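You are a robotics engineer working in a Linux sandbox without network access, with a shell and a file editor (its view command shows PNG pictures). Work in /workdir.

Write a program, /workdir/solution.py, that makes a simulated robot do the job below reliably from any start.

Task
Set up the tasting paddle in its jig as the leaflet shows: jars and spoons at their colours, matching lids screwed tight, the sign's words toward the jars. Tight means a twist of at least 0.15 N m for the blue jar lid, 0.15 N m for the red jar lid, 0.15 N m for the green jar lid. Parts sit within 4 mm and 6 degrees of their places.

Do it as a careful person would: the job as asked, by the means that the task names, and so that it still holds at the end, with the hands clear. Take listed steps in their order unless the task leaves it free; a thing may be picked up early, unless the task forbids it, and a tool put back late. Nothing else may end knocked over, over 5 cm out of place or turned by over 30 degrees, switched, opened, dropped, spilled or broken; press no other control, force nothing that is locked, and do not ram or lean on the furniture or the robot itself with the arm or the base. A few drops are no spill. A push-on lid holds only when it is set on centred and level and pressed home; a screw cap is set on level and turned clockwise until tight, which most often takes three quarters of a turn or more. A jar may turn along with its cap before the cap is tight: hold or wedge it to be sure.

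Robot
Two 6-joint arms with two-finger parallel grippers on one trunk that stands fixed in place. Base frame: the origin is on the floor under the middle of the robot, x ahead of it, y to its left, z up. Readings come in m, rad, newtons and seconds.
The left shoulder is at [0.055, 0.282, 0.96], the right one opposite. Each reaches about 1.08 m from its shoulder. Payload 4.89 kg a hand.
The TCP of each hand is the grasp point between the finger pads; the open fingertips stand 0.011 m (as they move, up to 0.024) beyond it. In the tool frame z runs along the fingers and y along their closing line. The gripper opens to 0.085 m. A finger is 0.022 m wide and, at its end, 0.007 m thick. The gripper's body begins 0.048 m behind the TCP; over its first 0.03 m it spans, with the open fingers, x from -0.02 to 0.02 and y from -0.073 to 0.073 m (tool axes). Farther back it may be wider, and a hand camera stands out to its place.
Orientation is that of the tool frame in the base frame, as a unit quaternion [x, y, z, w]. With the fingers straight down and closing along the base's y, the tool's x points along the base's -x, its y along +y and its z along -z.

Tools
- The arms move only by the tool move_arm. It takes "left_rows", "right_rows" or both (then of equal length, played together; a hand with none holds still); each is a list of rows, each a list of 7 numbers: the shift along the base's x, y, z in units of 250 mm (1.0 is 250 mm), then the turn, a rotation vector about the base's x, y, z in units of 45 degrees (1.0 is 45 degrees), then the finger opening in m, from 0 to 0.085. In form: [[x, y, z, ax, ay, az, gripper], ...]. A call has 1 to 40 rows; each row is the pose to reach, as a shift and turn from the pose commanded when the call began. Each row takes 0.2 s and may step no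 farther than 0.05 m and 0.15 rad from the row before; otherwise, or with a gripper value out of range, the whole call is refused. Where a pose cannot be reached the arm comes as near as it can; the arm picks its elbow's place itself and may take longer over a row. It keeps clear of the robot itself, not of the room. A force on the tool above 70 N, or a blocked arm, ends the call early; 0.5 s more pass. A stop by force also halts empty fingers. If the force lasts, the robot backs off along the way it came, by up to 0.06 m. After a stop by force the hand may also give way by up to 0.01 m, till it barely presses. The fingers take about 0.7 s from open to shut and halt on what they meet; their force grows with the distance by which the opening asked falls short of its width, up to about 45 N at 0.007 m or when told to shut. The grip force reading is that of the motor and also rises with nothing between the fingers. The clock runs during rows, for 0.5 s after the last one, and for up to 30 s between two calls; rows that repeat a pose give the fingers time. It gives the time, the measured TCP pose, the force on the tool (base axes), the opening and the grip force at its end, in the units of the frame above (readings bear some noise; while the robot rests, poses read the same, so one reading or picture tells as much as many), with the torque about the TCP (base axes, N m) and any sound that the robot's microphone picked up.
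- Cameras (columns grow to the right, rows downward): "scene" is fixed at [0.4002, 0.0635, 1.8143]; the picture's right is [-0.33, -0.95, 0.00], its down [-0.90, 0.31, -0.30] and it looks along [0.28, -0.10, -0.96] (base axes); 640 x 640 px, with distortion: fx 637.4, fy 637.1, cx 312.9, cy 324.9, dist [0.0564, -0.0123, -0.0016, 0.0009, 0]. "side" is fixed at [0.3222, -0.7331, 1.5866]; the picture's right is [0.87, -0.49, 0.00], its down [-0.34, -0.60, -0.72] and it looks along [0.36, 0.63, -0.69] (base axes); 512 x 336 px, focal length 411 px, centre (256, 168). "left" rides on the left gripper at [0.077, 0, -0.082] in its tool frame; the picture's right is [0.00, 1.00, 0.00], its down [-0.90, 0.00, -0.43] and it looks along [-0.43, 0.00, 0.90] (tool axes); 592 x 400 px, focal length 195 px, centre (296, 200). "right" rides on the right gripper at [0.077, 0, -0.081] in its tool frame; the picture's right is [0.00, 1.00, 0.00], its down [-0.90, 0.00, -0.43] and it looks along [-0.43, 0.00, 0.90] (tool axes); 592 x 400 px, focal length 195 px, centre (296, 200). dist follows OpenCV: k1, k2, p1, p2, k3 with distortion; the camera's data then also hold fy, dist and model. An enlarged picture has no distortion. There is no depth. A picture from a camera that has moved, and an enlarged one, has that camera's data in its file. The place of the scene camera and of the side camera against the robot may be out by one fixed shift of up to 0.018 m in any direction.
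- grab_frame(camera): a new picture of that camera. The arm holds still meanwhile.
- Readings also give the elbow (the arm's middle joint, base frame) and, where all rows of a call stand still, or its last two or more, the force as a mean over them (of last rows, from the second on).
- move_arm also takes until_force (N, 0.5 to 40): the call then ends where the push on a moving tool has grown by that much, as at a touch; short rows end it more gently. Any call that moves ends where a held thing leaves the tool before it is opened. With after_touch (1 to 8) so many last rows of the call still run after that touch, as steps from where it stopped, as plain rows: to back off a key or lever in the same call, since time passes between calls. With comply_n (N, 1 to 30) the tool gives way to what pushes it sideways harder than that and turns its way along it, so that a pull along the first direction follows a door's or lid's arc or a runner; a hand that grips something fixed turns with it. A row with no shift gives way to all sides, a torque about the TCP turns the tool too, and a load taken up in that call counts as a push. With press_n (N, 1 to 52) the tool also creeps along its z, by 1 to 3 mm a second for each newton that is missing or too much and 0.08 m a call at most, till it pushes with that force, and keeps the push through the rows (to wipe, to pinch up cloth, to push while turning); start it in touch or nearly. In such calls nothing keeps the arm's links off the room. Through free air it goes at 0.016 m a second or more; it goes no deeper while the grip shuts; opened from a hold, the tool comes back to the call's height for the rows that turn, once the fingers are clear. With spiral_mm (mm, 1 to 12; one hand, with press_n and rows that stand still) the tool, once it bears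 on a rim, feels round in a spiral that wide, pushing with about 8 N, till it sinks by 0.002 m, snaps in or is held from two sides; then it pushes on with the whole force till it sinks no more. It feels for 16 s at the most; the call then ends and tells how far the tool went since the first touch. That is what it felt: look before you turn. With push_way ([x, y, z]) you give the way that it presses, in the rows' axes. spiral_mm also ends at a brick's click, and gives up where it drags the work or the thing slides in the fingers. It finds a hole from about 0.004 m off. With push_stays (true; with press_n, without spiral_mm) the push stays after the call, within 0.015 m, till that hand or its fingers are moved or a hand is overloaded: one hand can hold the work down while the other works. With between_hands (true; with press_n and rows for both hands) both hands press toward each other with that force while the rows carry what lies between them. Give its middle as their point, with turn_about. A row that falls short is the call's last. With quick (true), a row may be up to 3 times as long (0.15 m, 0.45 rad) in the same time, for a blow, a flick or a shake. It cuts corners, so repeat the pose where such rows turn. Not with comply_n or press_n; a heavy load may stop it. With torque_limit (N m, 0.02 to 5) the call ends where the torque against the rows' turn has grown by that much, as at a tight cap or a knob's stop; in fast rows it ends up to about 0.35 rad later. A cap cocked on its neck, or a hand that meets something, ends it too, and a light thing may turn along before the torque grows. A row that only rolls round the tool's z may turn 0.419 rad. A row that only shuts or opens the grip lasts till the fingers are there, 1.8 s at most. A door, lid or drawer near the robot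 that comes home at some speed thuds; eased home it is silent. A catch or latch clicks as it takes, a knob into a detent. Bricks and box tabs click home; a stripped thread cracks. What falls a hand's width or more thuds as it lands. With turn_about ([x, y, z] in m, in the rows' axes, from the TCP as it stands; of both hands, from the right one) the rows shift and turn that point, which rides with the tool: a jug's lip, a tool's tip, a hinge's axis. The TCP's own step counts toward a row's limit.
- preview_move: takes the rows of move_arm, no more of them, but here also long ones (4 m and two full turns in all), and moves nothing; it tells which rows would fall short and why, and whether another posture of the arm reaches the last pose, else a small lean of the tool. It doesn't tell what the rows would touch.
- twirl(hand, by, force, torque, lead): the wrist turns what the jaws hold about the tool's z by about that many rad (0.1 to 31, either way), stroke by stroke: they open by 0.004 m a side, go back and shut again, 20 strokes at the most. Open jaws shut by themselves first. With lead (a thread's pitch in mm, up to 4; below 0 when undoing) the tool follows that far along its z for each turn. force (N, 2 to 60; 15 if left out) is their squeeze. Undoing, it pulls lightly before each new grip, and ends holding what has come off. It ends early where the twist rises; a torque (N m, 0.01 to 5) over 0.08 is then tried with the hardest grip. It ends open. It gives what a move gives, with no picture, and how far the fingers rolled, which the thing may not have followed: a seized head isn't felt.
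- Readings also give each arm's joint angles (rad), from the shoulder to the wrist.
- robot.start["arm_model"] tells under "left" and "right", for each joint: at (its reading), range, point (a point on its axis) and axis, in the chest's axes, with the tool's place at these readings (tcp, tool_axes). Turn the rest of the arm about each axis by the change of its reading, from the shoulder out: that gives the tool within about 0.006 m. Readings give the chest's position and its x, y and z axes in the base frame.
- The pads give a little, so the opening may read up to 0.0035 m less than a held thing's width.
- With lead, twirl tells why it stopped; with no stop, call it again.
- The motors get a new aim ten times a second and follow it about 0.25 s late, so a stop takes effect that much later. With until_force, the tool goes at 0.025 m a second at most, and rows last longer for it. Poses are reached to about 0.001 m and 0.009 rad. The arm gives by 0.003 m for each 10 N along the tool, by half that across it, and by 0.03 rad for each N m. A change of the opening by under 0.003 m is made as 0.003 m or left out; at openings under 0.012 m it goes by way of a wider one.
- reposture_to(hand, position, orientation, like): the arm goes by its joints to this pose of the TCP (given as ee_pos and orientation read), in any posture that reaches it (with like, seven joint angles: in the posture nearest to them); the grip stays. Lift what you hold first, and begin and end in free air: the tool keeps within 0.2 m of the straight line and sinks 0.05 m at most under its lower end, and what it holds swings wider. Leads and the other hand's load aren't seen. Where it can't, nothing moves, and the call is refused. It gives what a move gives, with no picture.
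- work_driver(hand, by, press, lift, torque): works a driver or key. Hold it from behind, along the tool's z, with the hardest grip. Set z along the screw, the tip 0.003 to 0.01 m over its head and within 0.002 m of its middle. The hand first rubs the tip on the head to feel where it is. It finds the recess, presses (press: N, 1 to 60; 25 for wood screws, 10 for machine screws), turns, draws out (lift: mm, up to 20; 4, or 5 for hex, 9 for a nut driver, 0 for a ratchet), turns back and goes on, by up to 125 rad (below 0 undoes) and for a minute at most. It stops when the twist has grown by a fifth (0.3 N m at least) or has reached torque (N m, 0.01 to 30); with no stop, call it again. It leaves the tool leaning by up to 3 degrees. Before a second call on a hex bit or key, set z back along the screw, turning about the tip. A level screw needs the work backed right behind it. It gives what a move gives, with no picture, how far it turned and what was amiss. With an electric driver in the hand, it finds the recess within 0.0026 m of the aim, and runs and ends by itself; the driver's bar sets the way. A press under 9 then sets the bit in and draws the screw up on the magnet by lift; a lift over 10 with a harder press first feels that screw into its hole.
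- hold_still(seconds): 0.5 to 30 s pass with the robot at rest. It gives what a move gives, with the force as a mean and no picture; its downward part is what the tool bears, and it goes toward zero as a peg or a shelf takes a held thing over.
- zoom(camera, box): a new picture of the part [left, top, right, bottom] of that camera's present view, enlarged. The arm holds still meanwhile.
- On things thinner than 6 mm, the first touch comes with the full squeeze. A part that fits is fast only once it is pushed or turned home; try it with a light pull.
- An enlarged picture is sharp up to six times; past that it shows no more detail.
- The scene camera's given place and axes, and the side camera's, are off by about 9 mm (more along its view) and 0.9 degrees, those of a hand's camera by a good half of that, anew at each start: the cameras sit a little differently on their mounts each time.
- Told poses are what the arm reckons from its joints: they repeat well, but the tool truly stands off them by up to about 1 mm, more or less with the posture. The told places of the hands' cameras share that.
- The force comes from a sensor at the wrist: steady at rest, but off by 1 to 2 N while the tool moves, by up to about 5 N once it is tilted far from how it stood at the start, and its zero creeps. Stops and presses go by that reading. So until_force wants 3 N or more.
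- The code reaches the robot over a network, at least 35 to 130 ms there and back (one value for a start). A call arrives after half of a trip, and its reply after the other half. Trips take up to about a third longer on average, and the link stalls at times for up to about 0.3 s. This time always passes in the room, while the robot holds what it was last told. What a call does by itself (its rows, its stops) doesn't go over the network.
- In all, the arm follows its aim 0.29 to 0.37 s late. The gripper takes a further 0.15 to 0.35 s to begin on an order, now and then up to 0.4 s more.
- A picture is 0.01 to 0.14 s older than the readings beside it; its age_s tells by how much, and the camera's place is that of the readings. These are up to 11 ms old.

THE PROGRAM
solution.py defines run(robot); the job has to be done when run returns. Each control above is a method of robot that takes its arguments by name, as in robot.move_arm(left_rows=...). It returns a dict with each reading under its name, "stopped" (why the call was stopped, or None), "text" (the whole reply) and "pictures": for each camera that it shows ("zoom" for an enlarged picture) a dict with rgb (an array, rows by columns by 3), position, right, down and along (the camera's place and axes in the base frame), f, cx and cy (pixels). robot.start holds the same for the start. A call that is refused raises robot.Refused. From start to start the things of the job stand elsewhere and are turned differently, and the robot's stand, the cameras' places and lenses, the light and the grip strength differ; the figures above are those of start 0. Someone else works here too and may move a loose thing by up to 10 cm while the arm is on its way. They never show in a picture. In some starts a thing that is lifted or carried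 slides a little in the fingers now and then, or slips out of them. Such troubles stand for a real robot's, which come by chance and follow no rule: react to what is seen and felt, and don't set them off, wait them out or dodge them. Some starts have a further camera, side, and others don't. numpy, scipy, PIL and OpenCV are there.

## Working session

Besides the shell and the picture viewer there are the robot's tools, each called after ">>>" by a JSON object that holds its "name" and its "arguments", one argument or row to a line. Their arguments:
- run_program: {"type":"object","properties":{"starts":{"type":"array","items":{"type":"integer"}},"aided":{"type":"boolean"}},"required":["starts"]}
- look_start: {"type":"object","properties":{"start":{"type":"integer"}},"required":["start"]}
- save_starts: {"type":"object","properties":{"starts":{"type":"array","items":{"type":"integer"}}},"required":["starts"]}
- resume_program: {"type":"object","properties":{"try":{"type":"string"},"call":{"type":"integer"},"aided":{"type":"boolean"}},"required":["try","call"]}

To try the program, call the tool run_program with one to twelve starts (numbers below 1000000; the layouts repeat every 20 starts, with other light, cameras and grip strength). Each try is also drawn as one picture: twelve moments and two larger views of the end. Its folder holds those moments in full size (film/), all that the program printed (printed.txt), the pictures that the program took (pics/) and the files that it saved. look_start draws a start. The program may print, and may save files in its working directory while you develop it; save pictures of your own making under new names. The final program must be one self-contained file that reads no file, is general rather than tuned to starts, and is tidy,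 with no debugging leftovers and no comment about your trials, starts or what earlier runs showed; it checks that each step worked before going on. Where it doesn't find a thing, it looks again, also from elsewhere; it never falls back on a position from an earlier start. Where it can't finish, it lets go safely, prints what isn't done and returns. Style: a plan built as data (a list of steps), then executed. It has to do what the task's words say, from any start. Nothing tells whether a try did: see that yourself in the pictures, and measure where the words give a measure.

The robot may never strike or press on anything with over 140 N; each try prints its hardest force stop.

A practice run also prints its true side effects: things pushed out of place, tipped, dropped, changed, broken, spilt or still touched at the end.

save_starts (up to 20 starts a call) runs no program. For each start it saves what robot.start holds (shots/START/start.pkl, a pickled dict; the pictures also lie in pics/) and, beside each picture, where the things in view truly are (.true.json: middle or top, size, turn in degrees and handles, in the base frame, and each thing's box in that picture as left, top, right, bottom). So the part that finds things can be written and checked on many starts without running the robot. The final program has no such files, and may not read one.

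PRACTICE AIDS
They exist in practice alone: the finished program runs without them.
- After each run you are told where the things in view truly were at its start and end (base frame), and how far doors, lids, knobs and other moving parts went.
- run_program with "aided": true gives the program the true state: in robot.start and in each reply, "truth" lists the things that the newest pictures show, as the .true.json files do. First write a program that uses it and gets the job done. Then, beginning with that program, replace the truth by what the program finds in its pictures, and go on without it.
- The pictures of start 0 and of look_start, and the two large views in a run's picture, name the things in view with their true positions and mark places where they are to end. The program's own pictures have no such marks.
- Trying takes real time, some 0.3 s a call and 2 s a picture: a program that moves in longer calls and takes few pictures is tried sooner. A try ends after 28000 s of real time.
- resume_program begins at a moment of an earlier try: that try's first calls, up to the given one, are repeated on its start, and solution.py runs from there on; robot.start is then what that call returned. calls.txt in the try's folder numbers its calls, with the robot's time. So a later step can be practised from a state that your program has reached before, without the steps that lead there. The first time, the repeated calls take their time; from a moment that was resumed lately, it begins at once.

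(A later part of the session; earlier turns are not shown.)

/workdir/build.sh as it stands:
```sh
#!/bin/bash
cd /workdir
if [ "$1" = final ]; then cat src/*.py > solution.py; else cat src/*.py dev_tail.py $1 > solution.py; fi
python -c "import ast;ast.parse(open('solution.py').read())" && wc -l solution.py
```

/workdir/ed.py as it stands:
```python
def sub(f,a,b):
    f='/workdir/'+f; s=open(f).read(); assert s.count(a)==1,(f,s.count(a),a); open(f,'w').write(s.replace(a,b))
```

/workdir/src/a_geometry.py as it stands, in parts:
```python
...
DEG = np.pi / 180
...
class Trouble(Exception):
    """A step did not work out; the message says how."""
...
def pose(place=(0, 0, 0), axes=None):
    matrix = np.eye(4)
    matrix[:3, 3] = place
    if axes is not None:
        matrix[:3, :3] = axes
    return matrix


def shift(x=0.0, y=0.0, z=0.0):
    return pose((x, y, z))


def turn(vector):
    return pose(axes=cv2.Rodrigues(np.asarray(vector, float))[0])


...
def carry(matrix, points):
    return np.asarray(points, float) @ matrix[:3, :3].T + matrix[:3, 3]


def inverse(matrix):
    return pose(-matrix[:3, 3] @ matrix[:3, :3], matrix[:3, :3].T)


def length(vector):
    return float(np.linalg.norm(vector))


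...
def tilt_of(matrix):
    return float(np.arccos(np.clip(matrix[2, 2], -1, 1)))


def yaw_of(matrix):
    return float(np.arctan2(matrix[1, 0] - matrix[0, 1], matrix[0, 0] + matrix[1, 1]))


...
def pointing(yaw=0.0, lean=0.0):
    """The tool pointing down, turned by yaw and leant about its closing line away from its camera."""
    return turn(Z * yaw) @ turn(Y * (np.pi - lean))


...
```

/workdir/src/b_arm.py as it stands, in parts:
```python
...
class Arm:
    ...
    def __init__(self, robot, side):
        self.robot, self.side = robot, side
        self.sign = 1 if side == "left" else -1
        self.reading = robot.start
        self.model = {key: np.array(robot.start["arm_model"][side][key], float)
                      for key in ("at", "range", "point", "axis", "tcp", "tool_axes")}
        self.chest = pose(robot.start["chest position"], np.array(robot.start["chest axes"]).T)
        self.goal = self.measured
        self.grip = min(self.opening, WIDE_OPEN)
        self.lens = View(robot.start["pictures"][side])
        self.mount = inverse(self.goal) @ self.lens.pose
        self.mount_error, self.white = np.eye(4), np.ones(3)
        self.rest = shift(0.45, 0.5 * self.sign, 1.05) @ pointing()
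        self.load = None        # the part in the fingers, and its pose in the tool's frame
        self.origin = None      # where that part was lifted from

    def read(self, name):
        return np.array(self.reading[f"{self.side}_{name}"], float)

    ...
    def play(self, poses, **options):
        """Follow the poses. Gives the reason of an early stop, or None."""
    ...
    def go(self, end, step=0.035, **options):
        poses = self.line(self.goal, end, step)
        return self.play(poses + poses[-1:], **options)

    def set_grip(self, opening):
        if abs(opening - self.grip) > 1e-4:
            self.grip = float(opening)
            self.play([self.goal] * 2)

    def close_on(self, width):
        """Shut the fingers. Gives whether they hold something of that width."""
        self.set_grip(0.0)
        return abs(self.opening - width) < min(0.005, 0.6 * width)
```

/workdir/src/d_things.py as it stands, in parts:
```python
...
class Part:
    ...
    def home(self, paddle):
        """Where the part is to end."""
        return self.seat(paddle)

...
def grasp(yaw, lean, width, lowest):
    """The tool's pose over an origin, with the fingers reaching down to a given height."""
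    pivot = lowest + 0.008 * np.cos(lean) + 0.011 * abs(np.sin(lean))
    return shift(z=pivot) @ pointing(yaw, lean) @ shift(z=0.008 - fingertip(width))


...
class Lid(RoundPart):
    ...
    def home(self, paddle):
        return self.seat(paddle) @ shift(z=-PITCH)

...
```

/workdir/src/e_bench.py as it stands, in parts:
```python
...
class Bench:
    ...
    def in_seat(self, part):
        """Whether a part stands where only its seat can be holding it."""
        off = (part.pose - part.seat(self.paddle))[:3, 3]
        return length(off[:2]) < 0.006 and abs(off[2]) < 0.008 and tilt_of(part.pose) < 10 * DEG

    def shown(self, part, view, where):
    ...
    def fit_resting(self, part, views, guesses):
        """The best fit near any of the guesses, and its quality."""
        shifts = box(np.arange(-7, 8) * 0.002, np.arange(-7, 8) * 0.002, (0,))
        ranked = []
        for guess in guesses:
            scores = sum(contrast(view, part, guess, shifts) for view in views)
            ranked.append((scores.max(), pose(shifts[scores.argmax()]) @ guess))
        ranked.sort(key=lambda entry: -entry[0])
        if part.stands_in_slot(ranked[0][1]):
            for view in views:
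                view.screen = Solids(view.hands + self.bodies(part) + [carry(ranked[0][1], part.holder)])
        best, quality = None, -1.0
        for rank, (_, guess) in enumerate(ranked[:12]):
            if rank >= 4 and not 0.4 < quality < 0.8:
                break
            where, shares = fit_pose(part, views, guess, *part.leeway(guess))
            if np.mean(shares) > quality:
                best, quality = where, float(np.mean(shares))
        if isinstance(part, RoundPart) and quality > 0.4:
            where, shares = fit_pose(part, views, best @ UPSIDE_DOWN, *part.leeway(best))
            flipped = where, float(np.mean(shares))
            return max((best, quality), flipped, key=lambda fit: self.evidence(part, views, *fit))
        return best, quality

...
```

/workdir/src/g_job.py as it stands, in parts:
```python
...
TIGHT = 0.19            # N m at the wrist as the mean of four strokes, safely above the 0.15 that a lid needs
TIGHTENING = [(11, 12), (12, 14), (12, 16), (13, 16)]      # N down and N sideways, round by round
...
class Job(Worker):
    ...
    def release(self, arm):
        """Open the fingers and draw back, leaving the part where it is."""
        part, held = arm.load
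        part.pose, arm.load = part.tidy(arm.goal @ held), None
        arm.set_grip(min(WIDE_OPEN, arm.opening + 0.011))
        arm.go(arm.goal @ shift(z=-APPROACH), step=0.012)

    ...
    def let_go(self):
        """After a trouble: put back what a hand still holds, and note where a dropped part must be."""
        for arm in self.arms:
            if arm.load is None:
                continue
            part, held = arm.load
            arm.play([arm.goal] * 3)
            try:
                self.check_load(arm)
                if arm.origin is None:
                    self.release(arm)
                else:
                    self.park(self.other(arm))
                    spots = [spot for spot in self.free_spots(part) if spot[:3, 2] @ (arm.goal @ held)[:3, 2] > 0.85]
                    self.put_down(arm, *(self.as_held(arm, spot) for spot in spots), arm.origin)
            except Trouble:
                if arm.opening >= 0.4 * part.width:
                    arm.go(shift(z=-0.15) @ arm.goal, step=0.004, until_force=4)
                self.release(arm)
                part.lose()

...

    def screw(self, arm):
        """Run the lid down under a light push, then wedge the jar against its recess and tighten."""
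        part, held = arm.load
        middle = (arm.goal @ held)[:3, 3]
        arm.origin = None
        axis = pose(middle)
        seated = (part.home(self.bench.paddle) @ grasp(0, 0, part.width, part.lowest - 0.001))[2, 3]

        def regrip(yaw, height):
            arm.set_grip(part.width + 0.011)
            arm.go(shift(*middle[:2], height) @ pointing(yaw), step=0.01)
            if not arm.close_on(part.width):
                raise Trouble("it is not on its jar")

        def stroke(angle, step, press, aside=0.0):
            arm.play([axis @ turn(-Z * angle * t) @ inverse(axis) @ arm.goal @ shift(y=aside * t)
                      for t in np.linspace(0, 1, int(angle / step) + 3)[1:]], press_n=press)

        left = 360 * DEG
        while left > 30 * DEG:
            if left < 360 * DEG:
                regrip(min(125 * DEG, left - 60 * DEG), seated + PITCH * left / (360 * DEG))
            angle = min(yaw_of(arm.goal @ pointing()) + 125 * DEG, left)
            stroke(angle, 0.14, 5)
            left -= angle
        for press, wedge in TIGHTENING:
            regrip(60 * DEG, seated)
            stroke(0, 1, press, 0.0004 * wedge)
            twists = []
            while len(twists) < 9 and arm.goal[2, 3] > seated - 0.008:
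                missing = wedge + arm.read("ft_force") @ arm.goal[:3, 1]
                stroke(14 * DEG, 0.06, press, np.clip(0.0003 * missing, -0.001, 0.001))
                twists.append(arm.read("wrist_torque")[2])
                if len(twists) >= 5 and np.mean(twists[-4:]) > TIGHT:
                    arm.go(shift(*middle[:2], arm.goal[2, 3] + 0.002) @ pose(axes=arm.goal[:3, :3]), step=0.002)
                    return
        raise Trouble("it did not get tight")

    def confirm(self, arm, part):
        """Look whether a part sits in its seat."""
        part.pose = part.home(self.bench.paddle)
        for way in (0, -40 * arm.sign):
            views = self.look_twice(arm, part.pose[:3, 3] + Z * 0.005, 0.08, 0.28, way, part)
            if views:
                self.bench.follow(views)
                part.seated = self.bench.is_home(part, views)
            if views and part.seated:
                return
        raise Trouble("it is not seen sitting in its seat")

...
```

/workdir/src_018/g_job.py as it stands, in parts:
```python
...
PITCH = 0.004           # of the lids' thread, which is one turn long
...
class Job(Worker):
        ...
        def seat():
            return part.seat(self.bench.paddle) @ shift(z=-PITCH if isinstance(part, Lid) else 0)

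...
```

```bash
cd /workdir; python - <<'E'
from ed import sub
s=open('src/g_job.py').read()
a=s.index('    def screw(self, arm):'); b=s.index('    def confirm(self, arm, part):')
s=s[:a]+'''    def screw(self, arm):
        """Run the lid down under a light push, then wedge the jar against its recess and tighten."""
        part, held = arm.load
        arm.origin = None
        axis = shift(*carry(arm.goal, X * held[0, 3])[:2])
        seated = (part.home(self.bench.paddle) @ grasp(0, 0, part.width, part.lowest - 0.001))[2, 3]

        def regrip(yaw, height):
            """Gives the twist that the wrist reads with the fingers open."""
            tool = axis @ shift(z=height) @ pointing(yaw)
            arm.set_grip(part.width + 0.011)
            arm.go(tool, step=0.01)
            if not np.allclose(arm.goal, tool):     # the arm has sprung back from its push
                arm.go(tool, step=0.01)
            zero = arm.read("wrist_torque")[2]
            if not arm.close_on(part.width):
                raise Trouble("it is not on its jar")
            return zero

        def stroke(angle, step, press, aside=0.0):
            arm.play([axis @ turn(-Z * angle * t) @ inverse(axis) @ arm.goal @ shift(y=aside * t)
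                      for t in np.linspace(0, 1, int(angle / step) + 3)[1:]], press_n=press)

        left = 360 * DEG
        while left > 30 * DEG:
            if left < 360 * DEG:
                regrip(min(125 * DEG, left - 60 * DEG), seated + PITCH * left / (360 * DEG))
            angle = min(yaw_of(arm.goal @ pointing()) + 125 * DEG, left)
            stroke(angle, 0.14, 5)
            left -= angle
        twists = []
        for press, wedge in TIGHTENING:
            zero = regrip(60 * DEG, seated)
            stroke(0, 1, press, 0.0004 * wedge)
            for _ in range(9):
                missing = wedge + arm.read("ft_force") @ arm.goal[:3, 1]
                stroke(14 * DEG, 0.06, press, np.clip(0.0003 * missing, -0.001, 0.001))
                twists.append(arm.read("wrist_torque")[2] - zero)
                tight = len(twists) >= 5 and np.mean(twists[-4:]) > TIGHT
                if tight or arm.goal[2, 3] < seated - 0.008:
                    break
            arm.go(axis @ shift(z=arm.goal[2, 3] + 0.002) @ pose(axes=arm.goal[:3, :3]), step=0.002)
            if tight:
                return
        raise Trouble("it did not get tight")

'''+s[b:]
open('src/g_job.py','w').write(s)
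sub('src/g_job.py','''                if arm.origin is None:
                    self.release(arm)
''','''                if arm.origin is None:
                    self.release(arm)
                    part.pose = part.home(self.bench.paddle)
''')
sub('src/b_arm.py','# where that part was lifted from','# where that part was lifted from; None once it is on its thread')
sub('src/e_bench.py','''        return length(off[:2]) < 0.006 and abs(off[2]) < 0.008 and tilt_of(part.pose) < 10 * DEG
''','''        sunk = length(off[:2]) < 0.006 and abs(off[2]) < 0.008 and tilt_of(part.pose) < 10 * DEG
        return sunk or self.on_thread(part, part.pose)

    def on_thread(self, part, where):
        """Whether a pose puts a lid so far down on its jar that it must be screwed on."""
        off = (where - part.seat(self.paddle))[:3, 3]
        return isinstance(part, Lid) and length(off[:2]) < 0.012 and -0.008 < off[2] < 0.001 and tilt_of(where) < 10 * DEG
''')
sub('src/e_bench.py','if isinstance(part, RoundPart) and quality > 0.4:','if isinstance(part, RoundPart) and quality > 0.4 and not self.on_thread(part, best):')
sub('src/e_bench.py','''        return isinstance(part, Lid) and length(off[:2]) < 0.012 and -0.008 < off[2] < 0.001 and tilt_of(where) < 10 * DEG
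''','''        down = length(off[:2]) < 0.012 and -0.008 < off[2] < 0.001
        return isinstance(part, Lid) and down and tilt_of(where) < 10 * DEG
''')
E
awk 'length>120 {print FILENAME":"FNR": "length}' src/*.py
grep -v -e anchor -e stroke runs/029_start2004/log.txt | awk -F'[][ ]' '$2>=268 && $2<=310' | cut -c1-130 | sed 's/  */ /g'; echo;  grep -v -e anchor -e stroke runs/029_start1002/log.txt | awk -F'[][ ]' '$2>=80 && $2<=125' | cut -c1-130 | sed 's/  */ /g'; grep -h lifted runs/029*/log.txt | awk '{$1=$2="";print}' | grep -vE '^ *lifted \[ *-?[0-9]\.[0-9]* +-?[0-9]\.[0-9]* ' 
```

```text
[271 572] at green lid [ 0.628 -0.155 0.755] err [-0.6 -1.3 0.3] tilt 0.7/0
[271 572] route green lid right no 0 lean 0 pick yaw 0 place yaw 0 open 0.064 direct
[275 580] last look [0.81]
[277 585] closed on 0.0
[279 589] ## green lid: the fingers did not close on it
[291 608] ## green lid: it is no longer where it was
[297 616] at blue spoon [ 0.761 -0.245 0.8 ] err [-1.9 -1.2 3.5] tilt 1.5/2
[297 616] at red spoon [ 0.762 -0.125 0.8 ] err [-0.7 -1.1 3.1] tilt 2.1/2
[297 616] at green spoon [ 0.762 -0.186 0.8 ] err [-1.2 -1.8 2.6] tilt 2.2/2
[297 616] at green lid [ 0.6 -0.099 0.756] err [-0. -0.7 1.3] tilt 1.6/0
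[303 626] at green lid [ 0.6 -0.099 0.755] err [ 0.4 -0.9 -0. ] tilt 0.9/0
[303 626] route green lid right no 0 lean 0 pick yaw 0 place yaw 0 open 0.064 direct
[306 632] last look [0.86]
[309 639] lifted [ 0. 0. 15.]

[83 188] at blue jar [0.723 0.344 0.774] err [0.3 1.3 1.4] tilt 0.2/0
[83 188] route blue jar left no 0 lean 0 pick yaw 0 place yaw 0 open 0.062 direct
[87 196] last look [0.82]
[90 204] lifted [ 0. 0. 31.]
[92 206] ! move_arm {} stopped in row 7 (left hand): the held thing left the tool; the commanded p 
[92 206] ## blue jar: the left arm was stopped on its way: stopped in row 7 (left hand): the held thing left the tool; the command
[101 219] at sign [0.884 0.387 0.803] err [1.2 2. 2.5] tilt 2.2/2
[101 219] at red jar [0.848 0.408 0.776] err [1.5 1.5 2.6] tilt 1.1/0
[101 219] at blue jar [0.726 0.348 0.775] err [0.6 2.2 2.1] tilt 1.2/0
[107 235] at blue jar [0.726 0.348 0.774] err [0.8 1.6 1.3] tilt 0.4/0
[107 235] route blue jar left no 1 lean 10 pick yaw 0 place yaw 0 open 0.062 direct
[111 243] ## blue jar: it was moved
[117 252] at sign [0.885 0.387 0.802] err [2.2 2.2 1.9] tilt 2.4/2
[117 252] at red jar [0.849 0.409 0.776] err [2.3 1.8 2.6] tilt 2.4/0
[117 252] at green jar [0.585 0.369 0.763] err [-0.8 1. 0.8] tilt 89.9/90
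[117 252] at blue jar [0.768 0.303 0.775] err [-0.1 0.5 2.4] tilt 1.5/0
[123 267] at blue jar [0.768 0.303 0.775] err [0.2 0.9 1.5] tilt 0.7/0
[123 267] route blue jar left no 2 lean 10 pick yaw 45 place yaw 0 open 0.062 direct
  lifted [86.8 0.6 15. ]
  lifted [72.7 0.3 15. ]
  lifted [53.3 0.2 15. ]
  lifted [75.7 0.4 15. ]
  lifted [60.8 0.2 15. ]
  lifted [60.5 0.3 15. ]
  lifted [39.7 -0. 15. ]
  lifted [45.7 -0. 15. ]
  lifted [76.9 0.2 15. ]
  lifted [55.3 0.1 15. ]
  lifted [72.9 0.5 15. ]
  lifted [53.2 0.4 15. ]
  lifted [90.3 -0.1 15. ]
  lifted [60.8 0. 15. ]
```

```bash
cd /workdir; ./build.sh
```

```text
1782 solution.py
```

>>> {"name": "run_program", "arguments": {
  "starts": [2028,2003,2006,2007,2014,2016,2017,2018,2020,2025,2033,2032],
  "aided": true
}}

```text
start 2028: the program ran to its end; ended at 977 s after 449 calls; force stops 0; side effects: none; picture: runs/030_start2028/film.png
truly, at the start (base frame, m): blue sample jar middle [0.556, 0.286, 0.773], turned 179.0 degrees; blue tasting spoon middle [0.713, -0.245, 0.798], turned -90.0 degrees; red sample jar middle [0.569, 0.403, 0.773], turned 32.0 degrees; red tasting spoon middle [0.713, -0.125, 0.798], turned -90.0 degrees; green sample jar middle [0.464, 0.267, 0.77], turned 177.0 degrees; green tasting spoon middle [0.713, -0.185, 0.798], turned -90.0 degrees; tasting sign middle [0.733, 0.335, 0.8], turned -90.0 degrees; blue jar lid middle [0.504, -0.126, 0.755], turned -85.0 degrees; red jar lid middle [0.636, -0.316, 0.747], turned -65.0 degrees; green jar lid middle [0.62, -0.135, 0.755], turned -90.0 degrees; walnut paddle middle [0.66, 0.075, 0.761], turned -90.0 degrees; tasting board middle [0.625, 0.075, 0.752], turned -90.0 degrees; tasting leaflet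 middle [0.932, 0.177, 0.873], turned -96.0 degrees
truly, at the end (base frame, m): blue sample jar middle [0.643, 0.155, 0.783], turned 124.0 degrees; blue tasting spoon middle [0.677, 0.12, 0.807], turned -90.0 degrees; red sample jar middle [0.643, 0.077, 0.783], turned -11.0 degrees; red tasting spoon middle [0.679, 0.043, 0.807], turned -90.0 degrees; green sample jar middle [0.642, -0.001, 0.783], turned 122.0 degrees; green tasting spoon middle [0.677, -0.035, 0.807], turned -90.0 degrees; tasting sign middle [0.705, 0.076, 0.81], turned -90.0 degrees; blue jar lid middle [0.643, 0.155, 0.805], turned -135.0 degrees; red jar lid middle [0.643, 0.077, 0.805], turned -33.0 degrees; green jar lid middle [0.642, -0.001, 0.805], turned -142.0 degrees; orange t-shirt middle [0.615, -0.628, 0.768], its own corners (two of the hem, then the upper outer ends) [[0.617, -0.584, 0.742], [0.605, -0.654, 0.741], [0.681, -0.605, 0.751], [0.645, -0.554, 0.741]], the middle of its top edge [0.649, -0.572, 0.754], 19% lying open
[449] The paddle is set up.

start 2003: the program ran to its end; ended at 1011 s after 465 calls; force stops 0; side effects: none; picture: runs/030_start2003/film.png
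truly, at the start (base frame, m): blue sample jar middle [0.773, 0.308, 0.773], turned -179.0 degrees; blue tasting spoon middle [0.863, -0.245, 0.798], turned -90.0 degrees; red sample jar middle [0.725, 0.375, 0.773], turned 33.0 degrees; red tasting spoon middle [0.863, -0.125, 0.798], turned -90.0 degrees; green sample jar middle [0.63, 0.228, 0.773], turned 113.0 degrees; green tasting spoon middle [0.863, -0.185, 0.798], turned -90.0 degrees; tasting sign middle [0.883, 0.335, 0.8], turned -90.0 degrees; blue jar lid middle [0.688, -0.052, 0.755], turned 75.0 degrees; red jar lid middle [0.707, -0.233, 0.755], turned -80.0 degrees; green jar lid middle [0.77, -0.135, 0.755], turned -90.0 degrees; tasting board middle [0.775, 0.075, 0.752], turned -90.0 degrees; walnut paddle middle [0.81, 0.075, 0.761], turned -90.0 degrees
truly, at the end (base frame, m): blue sample jar middle [0.794, 0.155, 0.783], turned 117.0 degrees; blue tasting spoon middle [0.828, 0.12, 0.807], turned -90.0 degrees; red sample jar middle [0.794, 0.077, 0.783], turned -34.0 degrees; red tasting spoon middle [0.83, 0.043, 0.807], turned -90.0 degrees; green sample jar middle [0.793, -0.001, 0.783], turned 53.0 degrees; green tasting spoon middle [0.828, -0.036, 0.807], turned -89.0 degrees; tasting sign middle [0.858, 0.077, 0.81], turned -90.0 degrees; blue jar lid middle [0.794, 0.155, 0.805], turned 5.0 degrees; red jar lid middle [0.794, 0.077, 0.805], turned -145.0 degrees; green jar lid middle [0.793, -0.001, 0.805], turned -150.0 degrees; orange t-shirt middle [0.765, -0.628, 0.768], its own corners (two of the hem, then the upper outer ends) [[0.767, -0.584, 0.742], [0.755, -0.654, 0.741], [0.831, -0.605, 0.751], [0.795, -0.554, 0.741]], the middle of its top edge [0.799, -0.572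, 0.754], 19% lying open
[77] blue jar: it was moved
[465] The paddle is set up.

start 2006: the program ran to its end; ended at 1009 s after 468 calls; force stops 0; side effects: none; picture: runs/030_start2006/film.png
truly, at the start (base frame, m): blue sample jar middle [0.73, 0.227, 0.773], turned -14.0 degrees; blue tasting spoon middle [0.813, -0.295, 0.798], turned -90.0 degrees; red sample jar middle [0.709, 0.36, 0.773], turned 143.0 degrees; red tasting spoon middle [0.813, -0.175, 0.798], turned -90.0 degrees; green sample jar middle [0.576, 0.171, 0.773], turned 117.0 degrees; green tasting spoon middle [0.813, -0.235, 0.798], turned -90.0 degrees; tasting sign middle [0.833, 0.285, 0.8], turned -90.0 degrees; blue jar lid middle [0.614, -0.108, 0.755], turned 36.0 degrees; red jar lid middle [0.671, -0.272, 0.755], turned 145.0 degrees; green jar lid middle [0.707, -0.199, 0.755], turned -95.0 degrees; walnut paddle middle [0.76, 0.025, 0.761], turned -90.0 degrees; tasting board middle [0.725, 0.025, 0.752], turned -90.0 degrees
truly, at the end (base frame, m): blue sample jar middle [0.743, 0.105, 0.783], turned -77.0 degrees; blue tasting spoon middle [0.78, 0.071, 0.807], turned -90.0 degrees; red sample jar middle [0.744, 0.027, 0.783], turned 74.0 degrees; red tasting spoon middle [0.776, -0.007, 0.807], turned -90.0 degrees; green sample jar middle [0.744, -0.051, 0.783], turned 49.0 degrees; green tasting spoon middle [0.778, -0.086, 0.807], turned -90.0 degrees; tasting sign middle [0.808, 0.027, 0.81], turned -90.0 degrees; blue jar lid middle [0.743, 0.105, 0.805], turned -27.0 degrees; red jar lid middle [0.744, 0.027, 0.805], turned 75.0 degrees; green jar lid middle [0.744, -0.051, 0.805], turned -163.0 degrees; orange t-shirt middle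 [0.715, -0.678, 0.768], its own corners (two of the hem, then the upper outer ends) [[0.717, -0.634, 0.742], [0.705, -0.704, 0.741], [0.781, -0.655, 0.751], [0.745, -0.604, 0.741]], the middle of its top edge [0.749, -0.622, 0.754], 19% lying open
[468] The paddle is set up.

start 2007: the program ran to its end; ended at 1078 s after 490 calls; force stops 0; side effects: none; picture: runs/030_start2007/film.png
truly, at the start (base frame, m): blue sample jar middle [0.792, 0.261, 0.773], turned -174.0 degrees; blue tasting spoon middle [0.913, -0.295, 0.798], turned -90.0 degrees; red sample jar middle [0.79, 0.406, 0.769], turned 4.0 degrees; red tasting spoon middle [0.913, -0.175, 0.798], turned -90.0 degrees; green sample jar middle [0.7, 0.249, 0.773], turned 0.0 degrees; green tasting spoon middle [0.913, -0.235, 0.798], turned -90.0 degrees; tasting sign middle [0.933, 0.285, 0.8], turned -90.0 degrees; blue jar lid middle [0.673, -0.194, 0.755], turned 0.0 degrees; red jar lid middle [0.837, -0.318, 0.755], turned -155.0 degrees; green jar lid middle [0.835, -0.201, 0.755], turned -143.0 degrees
truly, at the end (base frame, m): blue sample jar middle [0.844, 0.105, 0.783], turned 121.0 degrees; blue tasting spoon middle [0.878, 0.07, 0.807], turned -90.0 degrees; red sample jar middle [0.844, 0.027, 0.783], turned -64.0 degrees; red tasting spoon middle [0.876, -0.008, 0.807], turned -90.0 degrees; green sample jar middle [0.843, -0.051, 0.783], turned -80.0 degrees; green tasting spoon middle [0.875, -0.086, 0.807], turned -90.0 degrees; tasting sign middle [0.908, 0.026, 0.81], turned -90.0 degrees; blue jar lid middle [0.844, 0.105, 0.805], turned -76.0 degrees; red jar lid middle [0.844, 0.027, 0.805], turned 136.0 degrees; green jar lid middle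 [0.843, -0.051, 0.805], turned 155.0 degrees
[74] blue jar: it was moved
[490] The paddle is set up.

start 2014: the program ran to its end; ended at 992 s after 469 calls; force stops 0; side effects: none; picture: runs/030_start2014/film.png
truly, at the start (base frame, m): blue sample jar middle [0.72, 0.202, 0.773], turned -178.0 degrees; blue tasting spoon middle [0.813, -0.345, 0.798], turned -90.0 degrees; red sample jar middle [0.755, 0.39, 0.765], turned 173.0 degrees; red tasting spoon middle [0.813, -0.225, 0.798], turned -90.0 degrees; green sample jar middle [0.612, 0.168, 0.773], turned 94.0 degrees; green tasting spoon middle [0.813, -0.285, 0.798], turned -90.0 degrees; tasting sign middle [0.833, 0.235, 0.8], turned -90.0 degrees; blue jar lid middle [0.592, -0.211, 0.755], turned -176.0 degrees; red jar lid middle [0.659, -0.314, 0.755], turned 92.0 degrees; green jar lid middle [0.672, -0.206, 0.755], turned 42.0 degrees; walnut paddle middle [0.76, -0.025, 0.761], turned -90.0 degrees; tasting board middle [0.725, -0.025, 0.752], turned -90.0 degrees
truly, at the end (base frame, m): blue sample jar middle [0.743, 0.055, 0.783], turned 122.0 degrees; blue tasting spoon middle [0.779, 0.02, 0.807], turned -90.0 degrees; red sample jar middle [0.743, -0.023, 0.783], turned 117.0 degrees; red tasting spoon middle [0.778, -0.057, 0.807], turned -90.0 degrees; green sample jar middle [0.743, -0.101, 0.783], turned 42.0 degrees; green tasting spoon middle [0.779, -0.136, 0.807], turned -90.0 degrees; tasting sign middle [0.808, -0.023, 0.81], turned -90.0 degrees; blue jar lid middle [0.743, 0.055, 0.805], turned 125.0 degrees; red jar lid middle [0.743, -0.023, 0.805], turned 36.0 degrees; green jar lid middle [0.743, -0.101, 0.805], turned -25.0 degrees
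[469] The paddle is set up.

start 2016: the program ran to its end; ended at 998 s after 455 calls; force stops 0; side effects: none; picture: runs/030_start2016/film.png
truly, at the start (base frame, m): blue sample jar middle [0.79, 0.211, 0.773], turned -143.0 degrees; blue tasting spoon middle [0.863, -0.295, 0.798], turned -90.0 degrees; red sample jar middle [0.798, 0.283, 0.773], turned -117.0 degrees; red tasting spoon middle [0.863, -0.175, 0.798], turned -90.0 degrees; green sample jar middle [0.601, 0.185, 0.769], turned 66.0 degrees; green tasting spoon middle [0.863, -0.235, 0.798], turned -90.0 degrees; tasting sign middle [0.883, 0.285, 0.8], turned -90.0 degrees; blue jar lid middle [0.635, -0.183, 0.755], turned -138.0 degrees; red jar lid middle [0.741, -0.27, 0.755], turned -105.0 degrees; green jar lid middle [0.709, -0.172, 0.755], turned 26.0 degrees; tasting board middle [0.775, 0.025, 0.752], turned -90.0 degrees; walnut paddle middle [0.81, 0.025, 0.761], turned -90.0 degrees
truly, at the end (base frame, m): blue sample jar middle [0.795, 0.105, 0.783], turned 150.0 degrees; blue tasting spoon middle [0.83, 0.07, 0.807], turned -90.0 degrees; red sample jar middle [0.794, 0.027, 0.783], turned 177.0 degrees; red tasting spoon middle [0.828, -0.008, 0.807], turned -90.0 degrees; green sample jar middle [0.794, -0.051, 0.783], turned -2.0 degrees; green tasting spoon middle [0.829, -0.086, 0.807], turned -90.0 degrees; tasting sign middle [0.856, 0.026, 0.81], turned -90.0 degrees; blue jar lid middle [0.795, 0.105, 0.805], turned 155.0 degrees; red jar lid middle [0.794, 0.027, 0.805], turned -175.0 degrees; green jar lid middle [0.794, -0.051, 0.805], turned -41.0 degrees
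[455] The paddle is set up.

start 2017: the program ran to its end; ended at 1033 s after 470 calls; force stops 0; side effects: none; picture: runs/030_start2017/film.png
truly, at the start (base frame, m): blue sample jar middle [0.708, 0.305, 0.773], turned 48.0 degrees; blue tasting spoon middle [0.863, -0.195, 0.798], turned -90.0 degrees; red sample jar middle [0.729, 0.531, 0.765], turned 30.0 degrees; red tasting spoon middle [0.863, -0.075, 0.798], turned -90.0 degrees; green sample jar middle [0.631, 0.273, 0.773], turned 107.0 degrees; green tasting spoon middle [0.863, -0.135, 0.798], turned -90.0 degrees; tasting sign middle [0.883, 0.385, 0.8], turned -90.0 degrees; blue jar lid middle [0.682, -0.031, 0.755], turned -89.0 degrees; red jar lid middle [0.791, -0.19, 0.755], turned -75.0 degrees; green jar lid middle [0.77, -0.085, 0.755], turned -90.0 degrees; orange t-shirt middle [0.765, -0.578, 0.768], its own corners (two of the hem, then the upper outer ends) [[0.767, -0.534, 0.742], [0.755, -0.604, 0.741], [0.831, -0.555, 0.751], [0.795, -0.504, 0.741]], the middle of its top edge [0.799, -0.522, 0.754], 19% lying open
truly, at the end (base frame, m): blue sample jar middle [0.794, 0.205, 0.783], turned -22.0 degrees; blue tasting spoon middle [0.828, 0.171, 0.807], turned -90.0 degrees; red sample jar middle [0.794, 0.127, 0.783], turned -40.0 degrees; red tasting spoon middle [0.83, 0.092, 0.807], turned -90.0 degrees; green sample jar middle [0.794, 0.049, 0.783], turned 37.0 degrees; green tasting spoon middle [0.828, 0.014, 0.807], turned -90.0 degrees; tasting sign middle [0.857, 0.126, 0.81], turned -90.0 degrees; blue jar lid middle [0.794, 0.205, 0.805], turned -159.0 degrees; red jar lid middle [0.794, 0.127, 0.805], turned -144.0 degrees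; green jar lid middle [0.794, 0.049, 0.805], turned -159.0 degrees; orange t-shirt middle [0.765, -0.578, 0.768], its own corners (two of the hem, then the upper outer ends) [[0.767, -0.534, 0.742], [0.755, -0.604, 0.741], [0.831, -0.555, 0.751], [0.795, -0.504, 0.741]], the middle of its top edge [0.799, -0.522, 0.754], 19% lying open
[470] The paddle is set up.

start 2018: the program ran to its end; ended at 928 s after 459 calls; force stops 0; side effects: none; picture: runs/030_start2018/film.png
truly, at the start (base frame, m): blue sample jar middle [0.683, 0.303, 0.773], turned 2.0 degrees; blue tasting spoon middle [0.813, -0.245, 0.798], turned -90.0 degrees; red sample jar middle [0.687, 0.367, 0.773], turned 21.0 degrees; red tasting spoon middle [0.813, -0.125, 0.798], turned -90.0 degrees; green sample jar middle [0.604, 0.251, 0.773], turned -172.0 degrees; green tasting spoon middle [0.813, -0.185, 0.798], turned -90.0 degrees; tasting sign middle [0.833, 0.335, 0.8], turned -90.0 degrees; blue jar lid middle [0.571, -0.15, 0.754], turned 4.0 degrees; red jar lid middle [0.737, -0.2, 0.755], turned 14.0 degrees; green jar lid middle [0.701, -0.117, 0.755], turned -4.0 degrees; tasting board middle [0.725, 0.075, 0.752], turned -90.0 degrees; walnut paddle middle [0.76, 0.075, 0.761], turned -90.0 degrees
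truly, at the end (base frame, m): blue sample jar middle [0.743, 0.155, 0.783], turned -8.0 degrees; blue tasting spoon middle [0.778, 0.12, 0.807], turned -90.0 degrees; red sample jar middle [0.743, 0.077, 0.783], turned -43.0 degrees; red tasting spoon middle [0.78, 0.042, 0.807], turned -90.0 degrees; green sample jar middle [0.743, -0.001, 0.783], turned 128.0 degrees; green tasting spoon middle [0.778, -0.035, 0.807], turned -90.0 degrees; tasting sign middle [0.808, 0.076, 0.81], turned -90.0 degrees; blue jar lid middle [0.743, 0.155, 0.805], turned -55.0 degrees; red jar lid middle [0.743, 0.077, 0.805], turned -51.0 degrees; green jar lid middle [0.743, -0.001, 0.805], turned -19.0 degrees; orange t-shirt middle [0.715, -0.628, 0.768], its own corners (two of the hem, then the upper outer ends) [[0.717, -0.584, 0.742], [0.705, -0.654, 0.741], [0.781, -0.605, 0.751], [0.745, -0.554, 0.741]], the middle of its top edge [0.749, -0.572, 0.754], 19% lying open
[459] The paddle is set up.

start 2020: the program ran to its end; ended at 984 s after 454 calls; force stops 0; side effects: none; picture: runs/030_start2020/film.png
truly, at the start (base frame, m): blue sample jar middle [0.776, 0.119, 0.773], turned -9.0 degrees; blue tasting spoon middle [0.863, -0.395, 0.798], turned -90.0 degrees; red sample jar middle [0.698, 0.276, 0.773], turned 3.0 degrees; red tasting spoon middle [0.863, -0.275, 0.798], turned -90.0 degrees; green sample jar middle [0.605, 0.158, 0.769], turned 115.0 degrees; green tasting spoon middle [0.863, -0.335, 0.798], turned -90.0 degrees; tasting sign middle [0.883, 0.185, 0.8], turned -90.0 degrees; blue jar lid middle [0.626, -0.222, 0.755], turned -86.0 degrees; red jar lid middle [0.667, -0.386, 0.755], turned 18.0 degrees;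 green jar lid middle [0.745, -0.268, 0.755], turned -4.0 degrees; tasting board middle [0.775, -0.075, 0.752], turned -90.0 degrees; walnut paddle middle [0.81, -0.075, 0.761], turned -90.0 degrees
truly, at the end (base frame, m): blue sample jar middle [0.794, 0.005, 0.783], turned -69.0 degrees; blue tasting spoon middle [0.828, -0.03, 0.807], turned -90.0 degrees; red sample jar middle [0.794, -0.073, 0.783], turned -67.0 degrees; red tasting spoon middle [0.828, -0.108, 0.807], turned -90.0 degrees; green sample jar middle [0.793, -0.151, 0.783], turned 55.0 degrees; green tasting spoon middle [0.828, -0.186, 0.807], turned -90.0 degrees; tasting sign middle [0.858, -0.073, 0.81], turned -90.0 degrees; blue jar lid middle [0.794, 0.005, 0.805], turned -145.0 degrees; red jar lid middle [0.794, -0.073, 0.805], turned -51.0 degrees; green jar lid middle [0.793, -0.151, 0.805], turned -21.0 degrees
[454] The paddle is set up.

start 2025: the program ran to its end; ended at 988 s after 466 calls; force stops 0; side effects: none; picture: runs/030_start2025/film.png
truly, at the start (base frame, m): blue sample jar middle [0.653, 0.257, 0.773], turned -56.0 degrees; blue tasting spoon middle [0.763, -0.245, 0.798], turned -90.0 degrees; red sample jar middle [0.741, 0.456, 0.769], turned 13.0 degrees; red tasting spoon middle [0.763, -0.125, 0.798], turned -90.0 degrees; green sample jar middle [0.559, 0.307, 0.773], turned 138.0 degrees; green tasting spoon middle [0.763, -0.185, 0.798], turned -90.0 degrees; tasting sign middle [0.783, 0.335, 0.8], turned -90.0 degrees; blue jar lid middle [0.578, -0.107, 0.755], turned 29.0 degrees; red jar lid middle [0.598, -0.322, 0.747], turned -176.0 degrees; green jar lid middle [0.67, -0.135, 0.755], turned -90.0 degrees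; tasting board middle [0.675, 0.075, 0.752], turned -90.0 degrees; walnut paddle middle [0.71, 0.075, 0.761], turned -90.0 degrees
truly, at the end (base frame, m): blue sample jar middle [0.693, 0.155, 0.783], turned -77.0 degrees; blue tasting spoon middle [0.728, 0.12, 0.807], turned -90.0 degrees; red sample jar middle [0.693, 0.077, 0.783], turned -35.0 degrees; red tasting spoon middle [0.727, 0.042, 0.807], turned -90.0 degrees; green sample jar middle [0.693, -0.001, 0.783], turned 81.0 degrees; green tasting spoon middle [0.727, -0.035, 0.807], turned -90.0 degrees; tasting sign middle [0.758, 0.076, 0.81], turned -90.0 degrees; blue jar lid middle [0.693, 0.155, 0.805], turned -23.0 degrees; red jar lid middle [0.693, 0.077, 0.805], turned -161.0 degrees; green jar lid middle [0.693, -0.001, 0.805], turned -145.0 degrees; orange t-shirt middle [0.665, -0.628, 0.768], its own corners (two of the hem, then the upper outer ends) [[0.667, -0.584, 0.742], [0.655, -0.654, 0.741], [0.731, -0.605, 0.751], [0.695, -0.554, 0.741]], the middle of its top edge [0.699, -0.572, 0.754], 19% lying open
[142] green jar: it was moved
[466] The paddle is set up.

start 2033: the program ran to its end; ended at 979 s after 473 calls; force stops 0; side effects: none; picture: runs/030_start2033/film.png
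truly, at the start (base frame, m): blue sample jar middle [0.645, 0.366, 0.773], turned 22.0 degrees; blue tasting spoon middle [0.763, -0.195, 0.798], turned -90.0 degrees; red sample jar middle [0.631, 0.438, 0.773], turned -107.0 degrees; red tasting spoon middle [0.763, -0.075, 0.798], turned -90.0 degrees; green sample jar middle [0.564, 0.29, 0.773], turned 178.0 degrees; green tasting spoon middle [0.763, -0.135, 0.798], turned -90.0 degrees; tasting sign middle [0.783, 0.385, 0.8], turned -90.0 degrees; blue jar lid middle [0.528, -0.114, 0.755], turned 31.0 degrees; red jar lid middle [0.671, -0.25, 0.752], turned 76.0 degrees; green jar lid middle [0.655, -0.049, 0.755], turned -170.0 degrees; tasting board middle [0.675, 0.125, 0.752], turned -90.0 degrees; walnut paddle middle [0.71, 0.125, 0.761], turned -90.0 degrees
truly, at the end (base frame, m): blue sample jar middle [0.693, 0.205, 0.783], turned -33.0 degrees; blue tasting spoon middle [0.727, 0.17, 0.807], turned -90.0 degrees; red sample jar middle [0.693, 0.127, 0.783], turned -160.0 degrees; red tasting spoon middle [0.729, 0.092, 0.807], turned -90.0 degrees; green sample jar middle [0.694, 0.049, 0.783], turned 20.0 degrees; green tasting spoon middle [0.73, 0.014, 0.807], turned -90.0 degrees; tasting sign middle [0.758, 0.127, 0.81], turned -90.0 degrees; blue jar lid middle [0.693, 0.205, 0.805], turned -25.0 degrees; red jar lid middle [0.693, 0.127, 0.805], turned 95.0 degrees; green jar lid middle [0.694, 0.049, 0.805], turned -164.0 degrees; orange t-shirt middle [0.665, -0.578, 0.768], its own corners (two of the hem, then the upper outer ends) [[0.667, -0.534, 0.742], [0.655, -0.604, 0.741], [0.731, -0.555, 0.751], [0.695, -0.504, 0.741]], the middle of its top edge [0.699, -0.522,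 0.754], 19% lying open
[144] green jar: the left arm was stopped on its way: stopped in row 5 (left hand): the held thing left the tool; th
[473] The paddle is set up.

start 2032: the program ran to its end; ended at 955 s after 461 calls; force stops 0; side effects: none; picture: runs/030_start2032/film.png
truly, at the start (base frame, m): blue sample jar middle [0.705, 0.335, 0.773], turned -90.0 degrees; blue tasting spoon middle [0.813, -0.195, 0.798], turned -90.0 degrees; red sample jar middle [0.68, 0.456, 0.773], turned 114.0 degrees; red tasting spoon middle [0.813, -0.075, 0.798], turned -90.0 degrees; green sample jar middle [0.556, 0.351, 0.769], turned -132.0 degrees; green tasting spoon middle [0.813, -0.135, 0.798], turned -90.0 degrees; tasting sign middle [0.833, 0.385, 0.8], turned -90.0 degrees; blue jar lid middle [0.619, -0.039, 0.755], turned 149.0 degrees; red jar lid middle [0.732, -0.188, 0.755], turned 5.0 degrees; green jar lid middle [0.696, -0.086, 0.755], turned -91.0 degrees; tasting board middle [0.725, 0.125, 0.752], turned -90.0 degrees; walnut paddle middle [0.76, 0.125, 0.761], turned -90.0 degrees
truly, at the end (base frame, m): blue sample jar middle [0.743, 0.204, 0.783], turned -133.0 degrees; blue tasting spoon middle [0.777, 0.17, 0.807], turned -90.0 degrees; red sample jar middle [0.743, 0.126, 0.783], turned 74.0 degrees; red tasting spoon middle [0.779, 0.092, 0.807], turned -90.0 degrees; green sample jar middle [0.743, 0.048, 0.783], turned -172.0 degrees; green tasting spoon middle [0.777, 0.015, 0.807], turned -89.0 degrees; tasting sign middle [0.807, 0.126, 0.81], turned -90.0 degrees; blue jar lid middle [0.743, 0.204, 0.805], turned 106.0 degrees; red jar lid middle [0.743, 0.126, 0.805], turned -34.0 degrees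; green jar lid middle [0.743, 0.048, 0.805], turned -131.0 degrees; orange t-shirt middle [0.715, -0.578, 0.768], its own corners (two of the hem, then the upper outer ends) [[0.717, -0.534, 0.742], [0.705, -0.604, 0.741], [0.781, -0.555, 0.751], [0.745, -0.504, 0.741]], the middle of its top edge [0.749, -0.522, 0.754], 19% lying open
[461] The paddle is set up.
```

```bash
cd /workdir && cat build.sh && ls && wc -l src/*.py && python t42.py 30 2>&1 | tail -60
```

```text
#!/bin/bash
cd /workdir
if [ "$1" = final ]; then cat src/*.py > solution.py; else cat src/*.py dev_tail.py $1 > solution.py; fi
python -c "import ast;ast.parse(open('solution.py').read())" && wc -l solution.py
build.sh
chaos.py
dev_head.py
dev_tail.py
dv.py
e1.py
e2.py
e3.py
e4.py
ed.py
explib.py
kin.py
lg.sh
pics
runs
shots
solution.py
src
src_018
src_024
start0
t1.py
t10.py
t11.py
t12.py
t13.py
t14.py
t15.py
t16.py
t16r.py
t17.py
t18.py
t19.py
t1b.py
t2.py
t20.py
t21.py
t22.py
t23.py
t24.py
t25.py
t26.py
t27.py
t28.py
t29.py
t3.py
t30.py
t31.py
t32.py
t33.py
t34.py
t35.py
t36.py
t37.py
t38.py
t39.py
t3b.py
t4.py
t40.py
t41.py
t42.py
t5.py
t6.py
t7.py
t8.py
t9.py
tmp
tr.py
vis.py
x1.py
x2.py
  138 src/a_geometry.py
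  182 src/b_arm.py
  223 src/c_view.py
  309 src/d_things.py
  190 src/e_bench.py
  184 src/f_moves.py
  407 src/g_job.py
   37 src/h_plan.py
 1670 total
36 rounds [ 0 36] strokes in r1 [ 0  0  0  0  0 36]
bias -0.048 0.024 0.01796345634583971 noise 0.008
0 [0.06 0.12 0.15 0.18 0.2  0.23]
1 [0.13 0.16 0.19 0.23 0.27 0.35]
2 [0.17 0.19 0.24 0.28 0.31 0.44]
3 [0.17 0.19 0.25 0.29 0.34 0.4 ]
4 [0.18 0.21 0.25 0.28 0.32 0.43]
sink [-0.4   0.1   0.3   1.85  3.3   5.9 ] end z [811.2  813.75 819.48 821.15 822.   823.  ]
side force [0.99 1.33 2.06 3.83 4.32] [ 1.   -0.1  -0.14  0.01]
```

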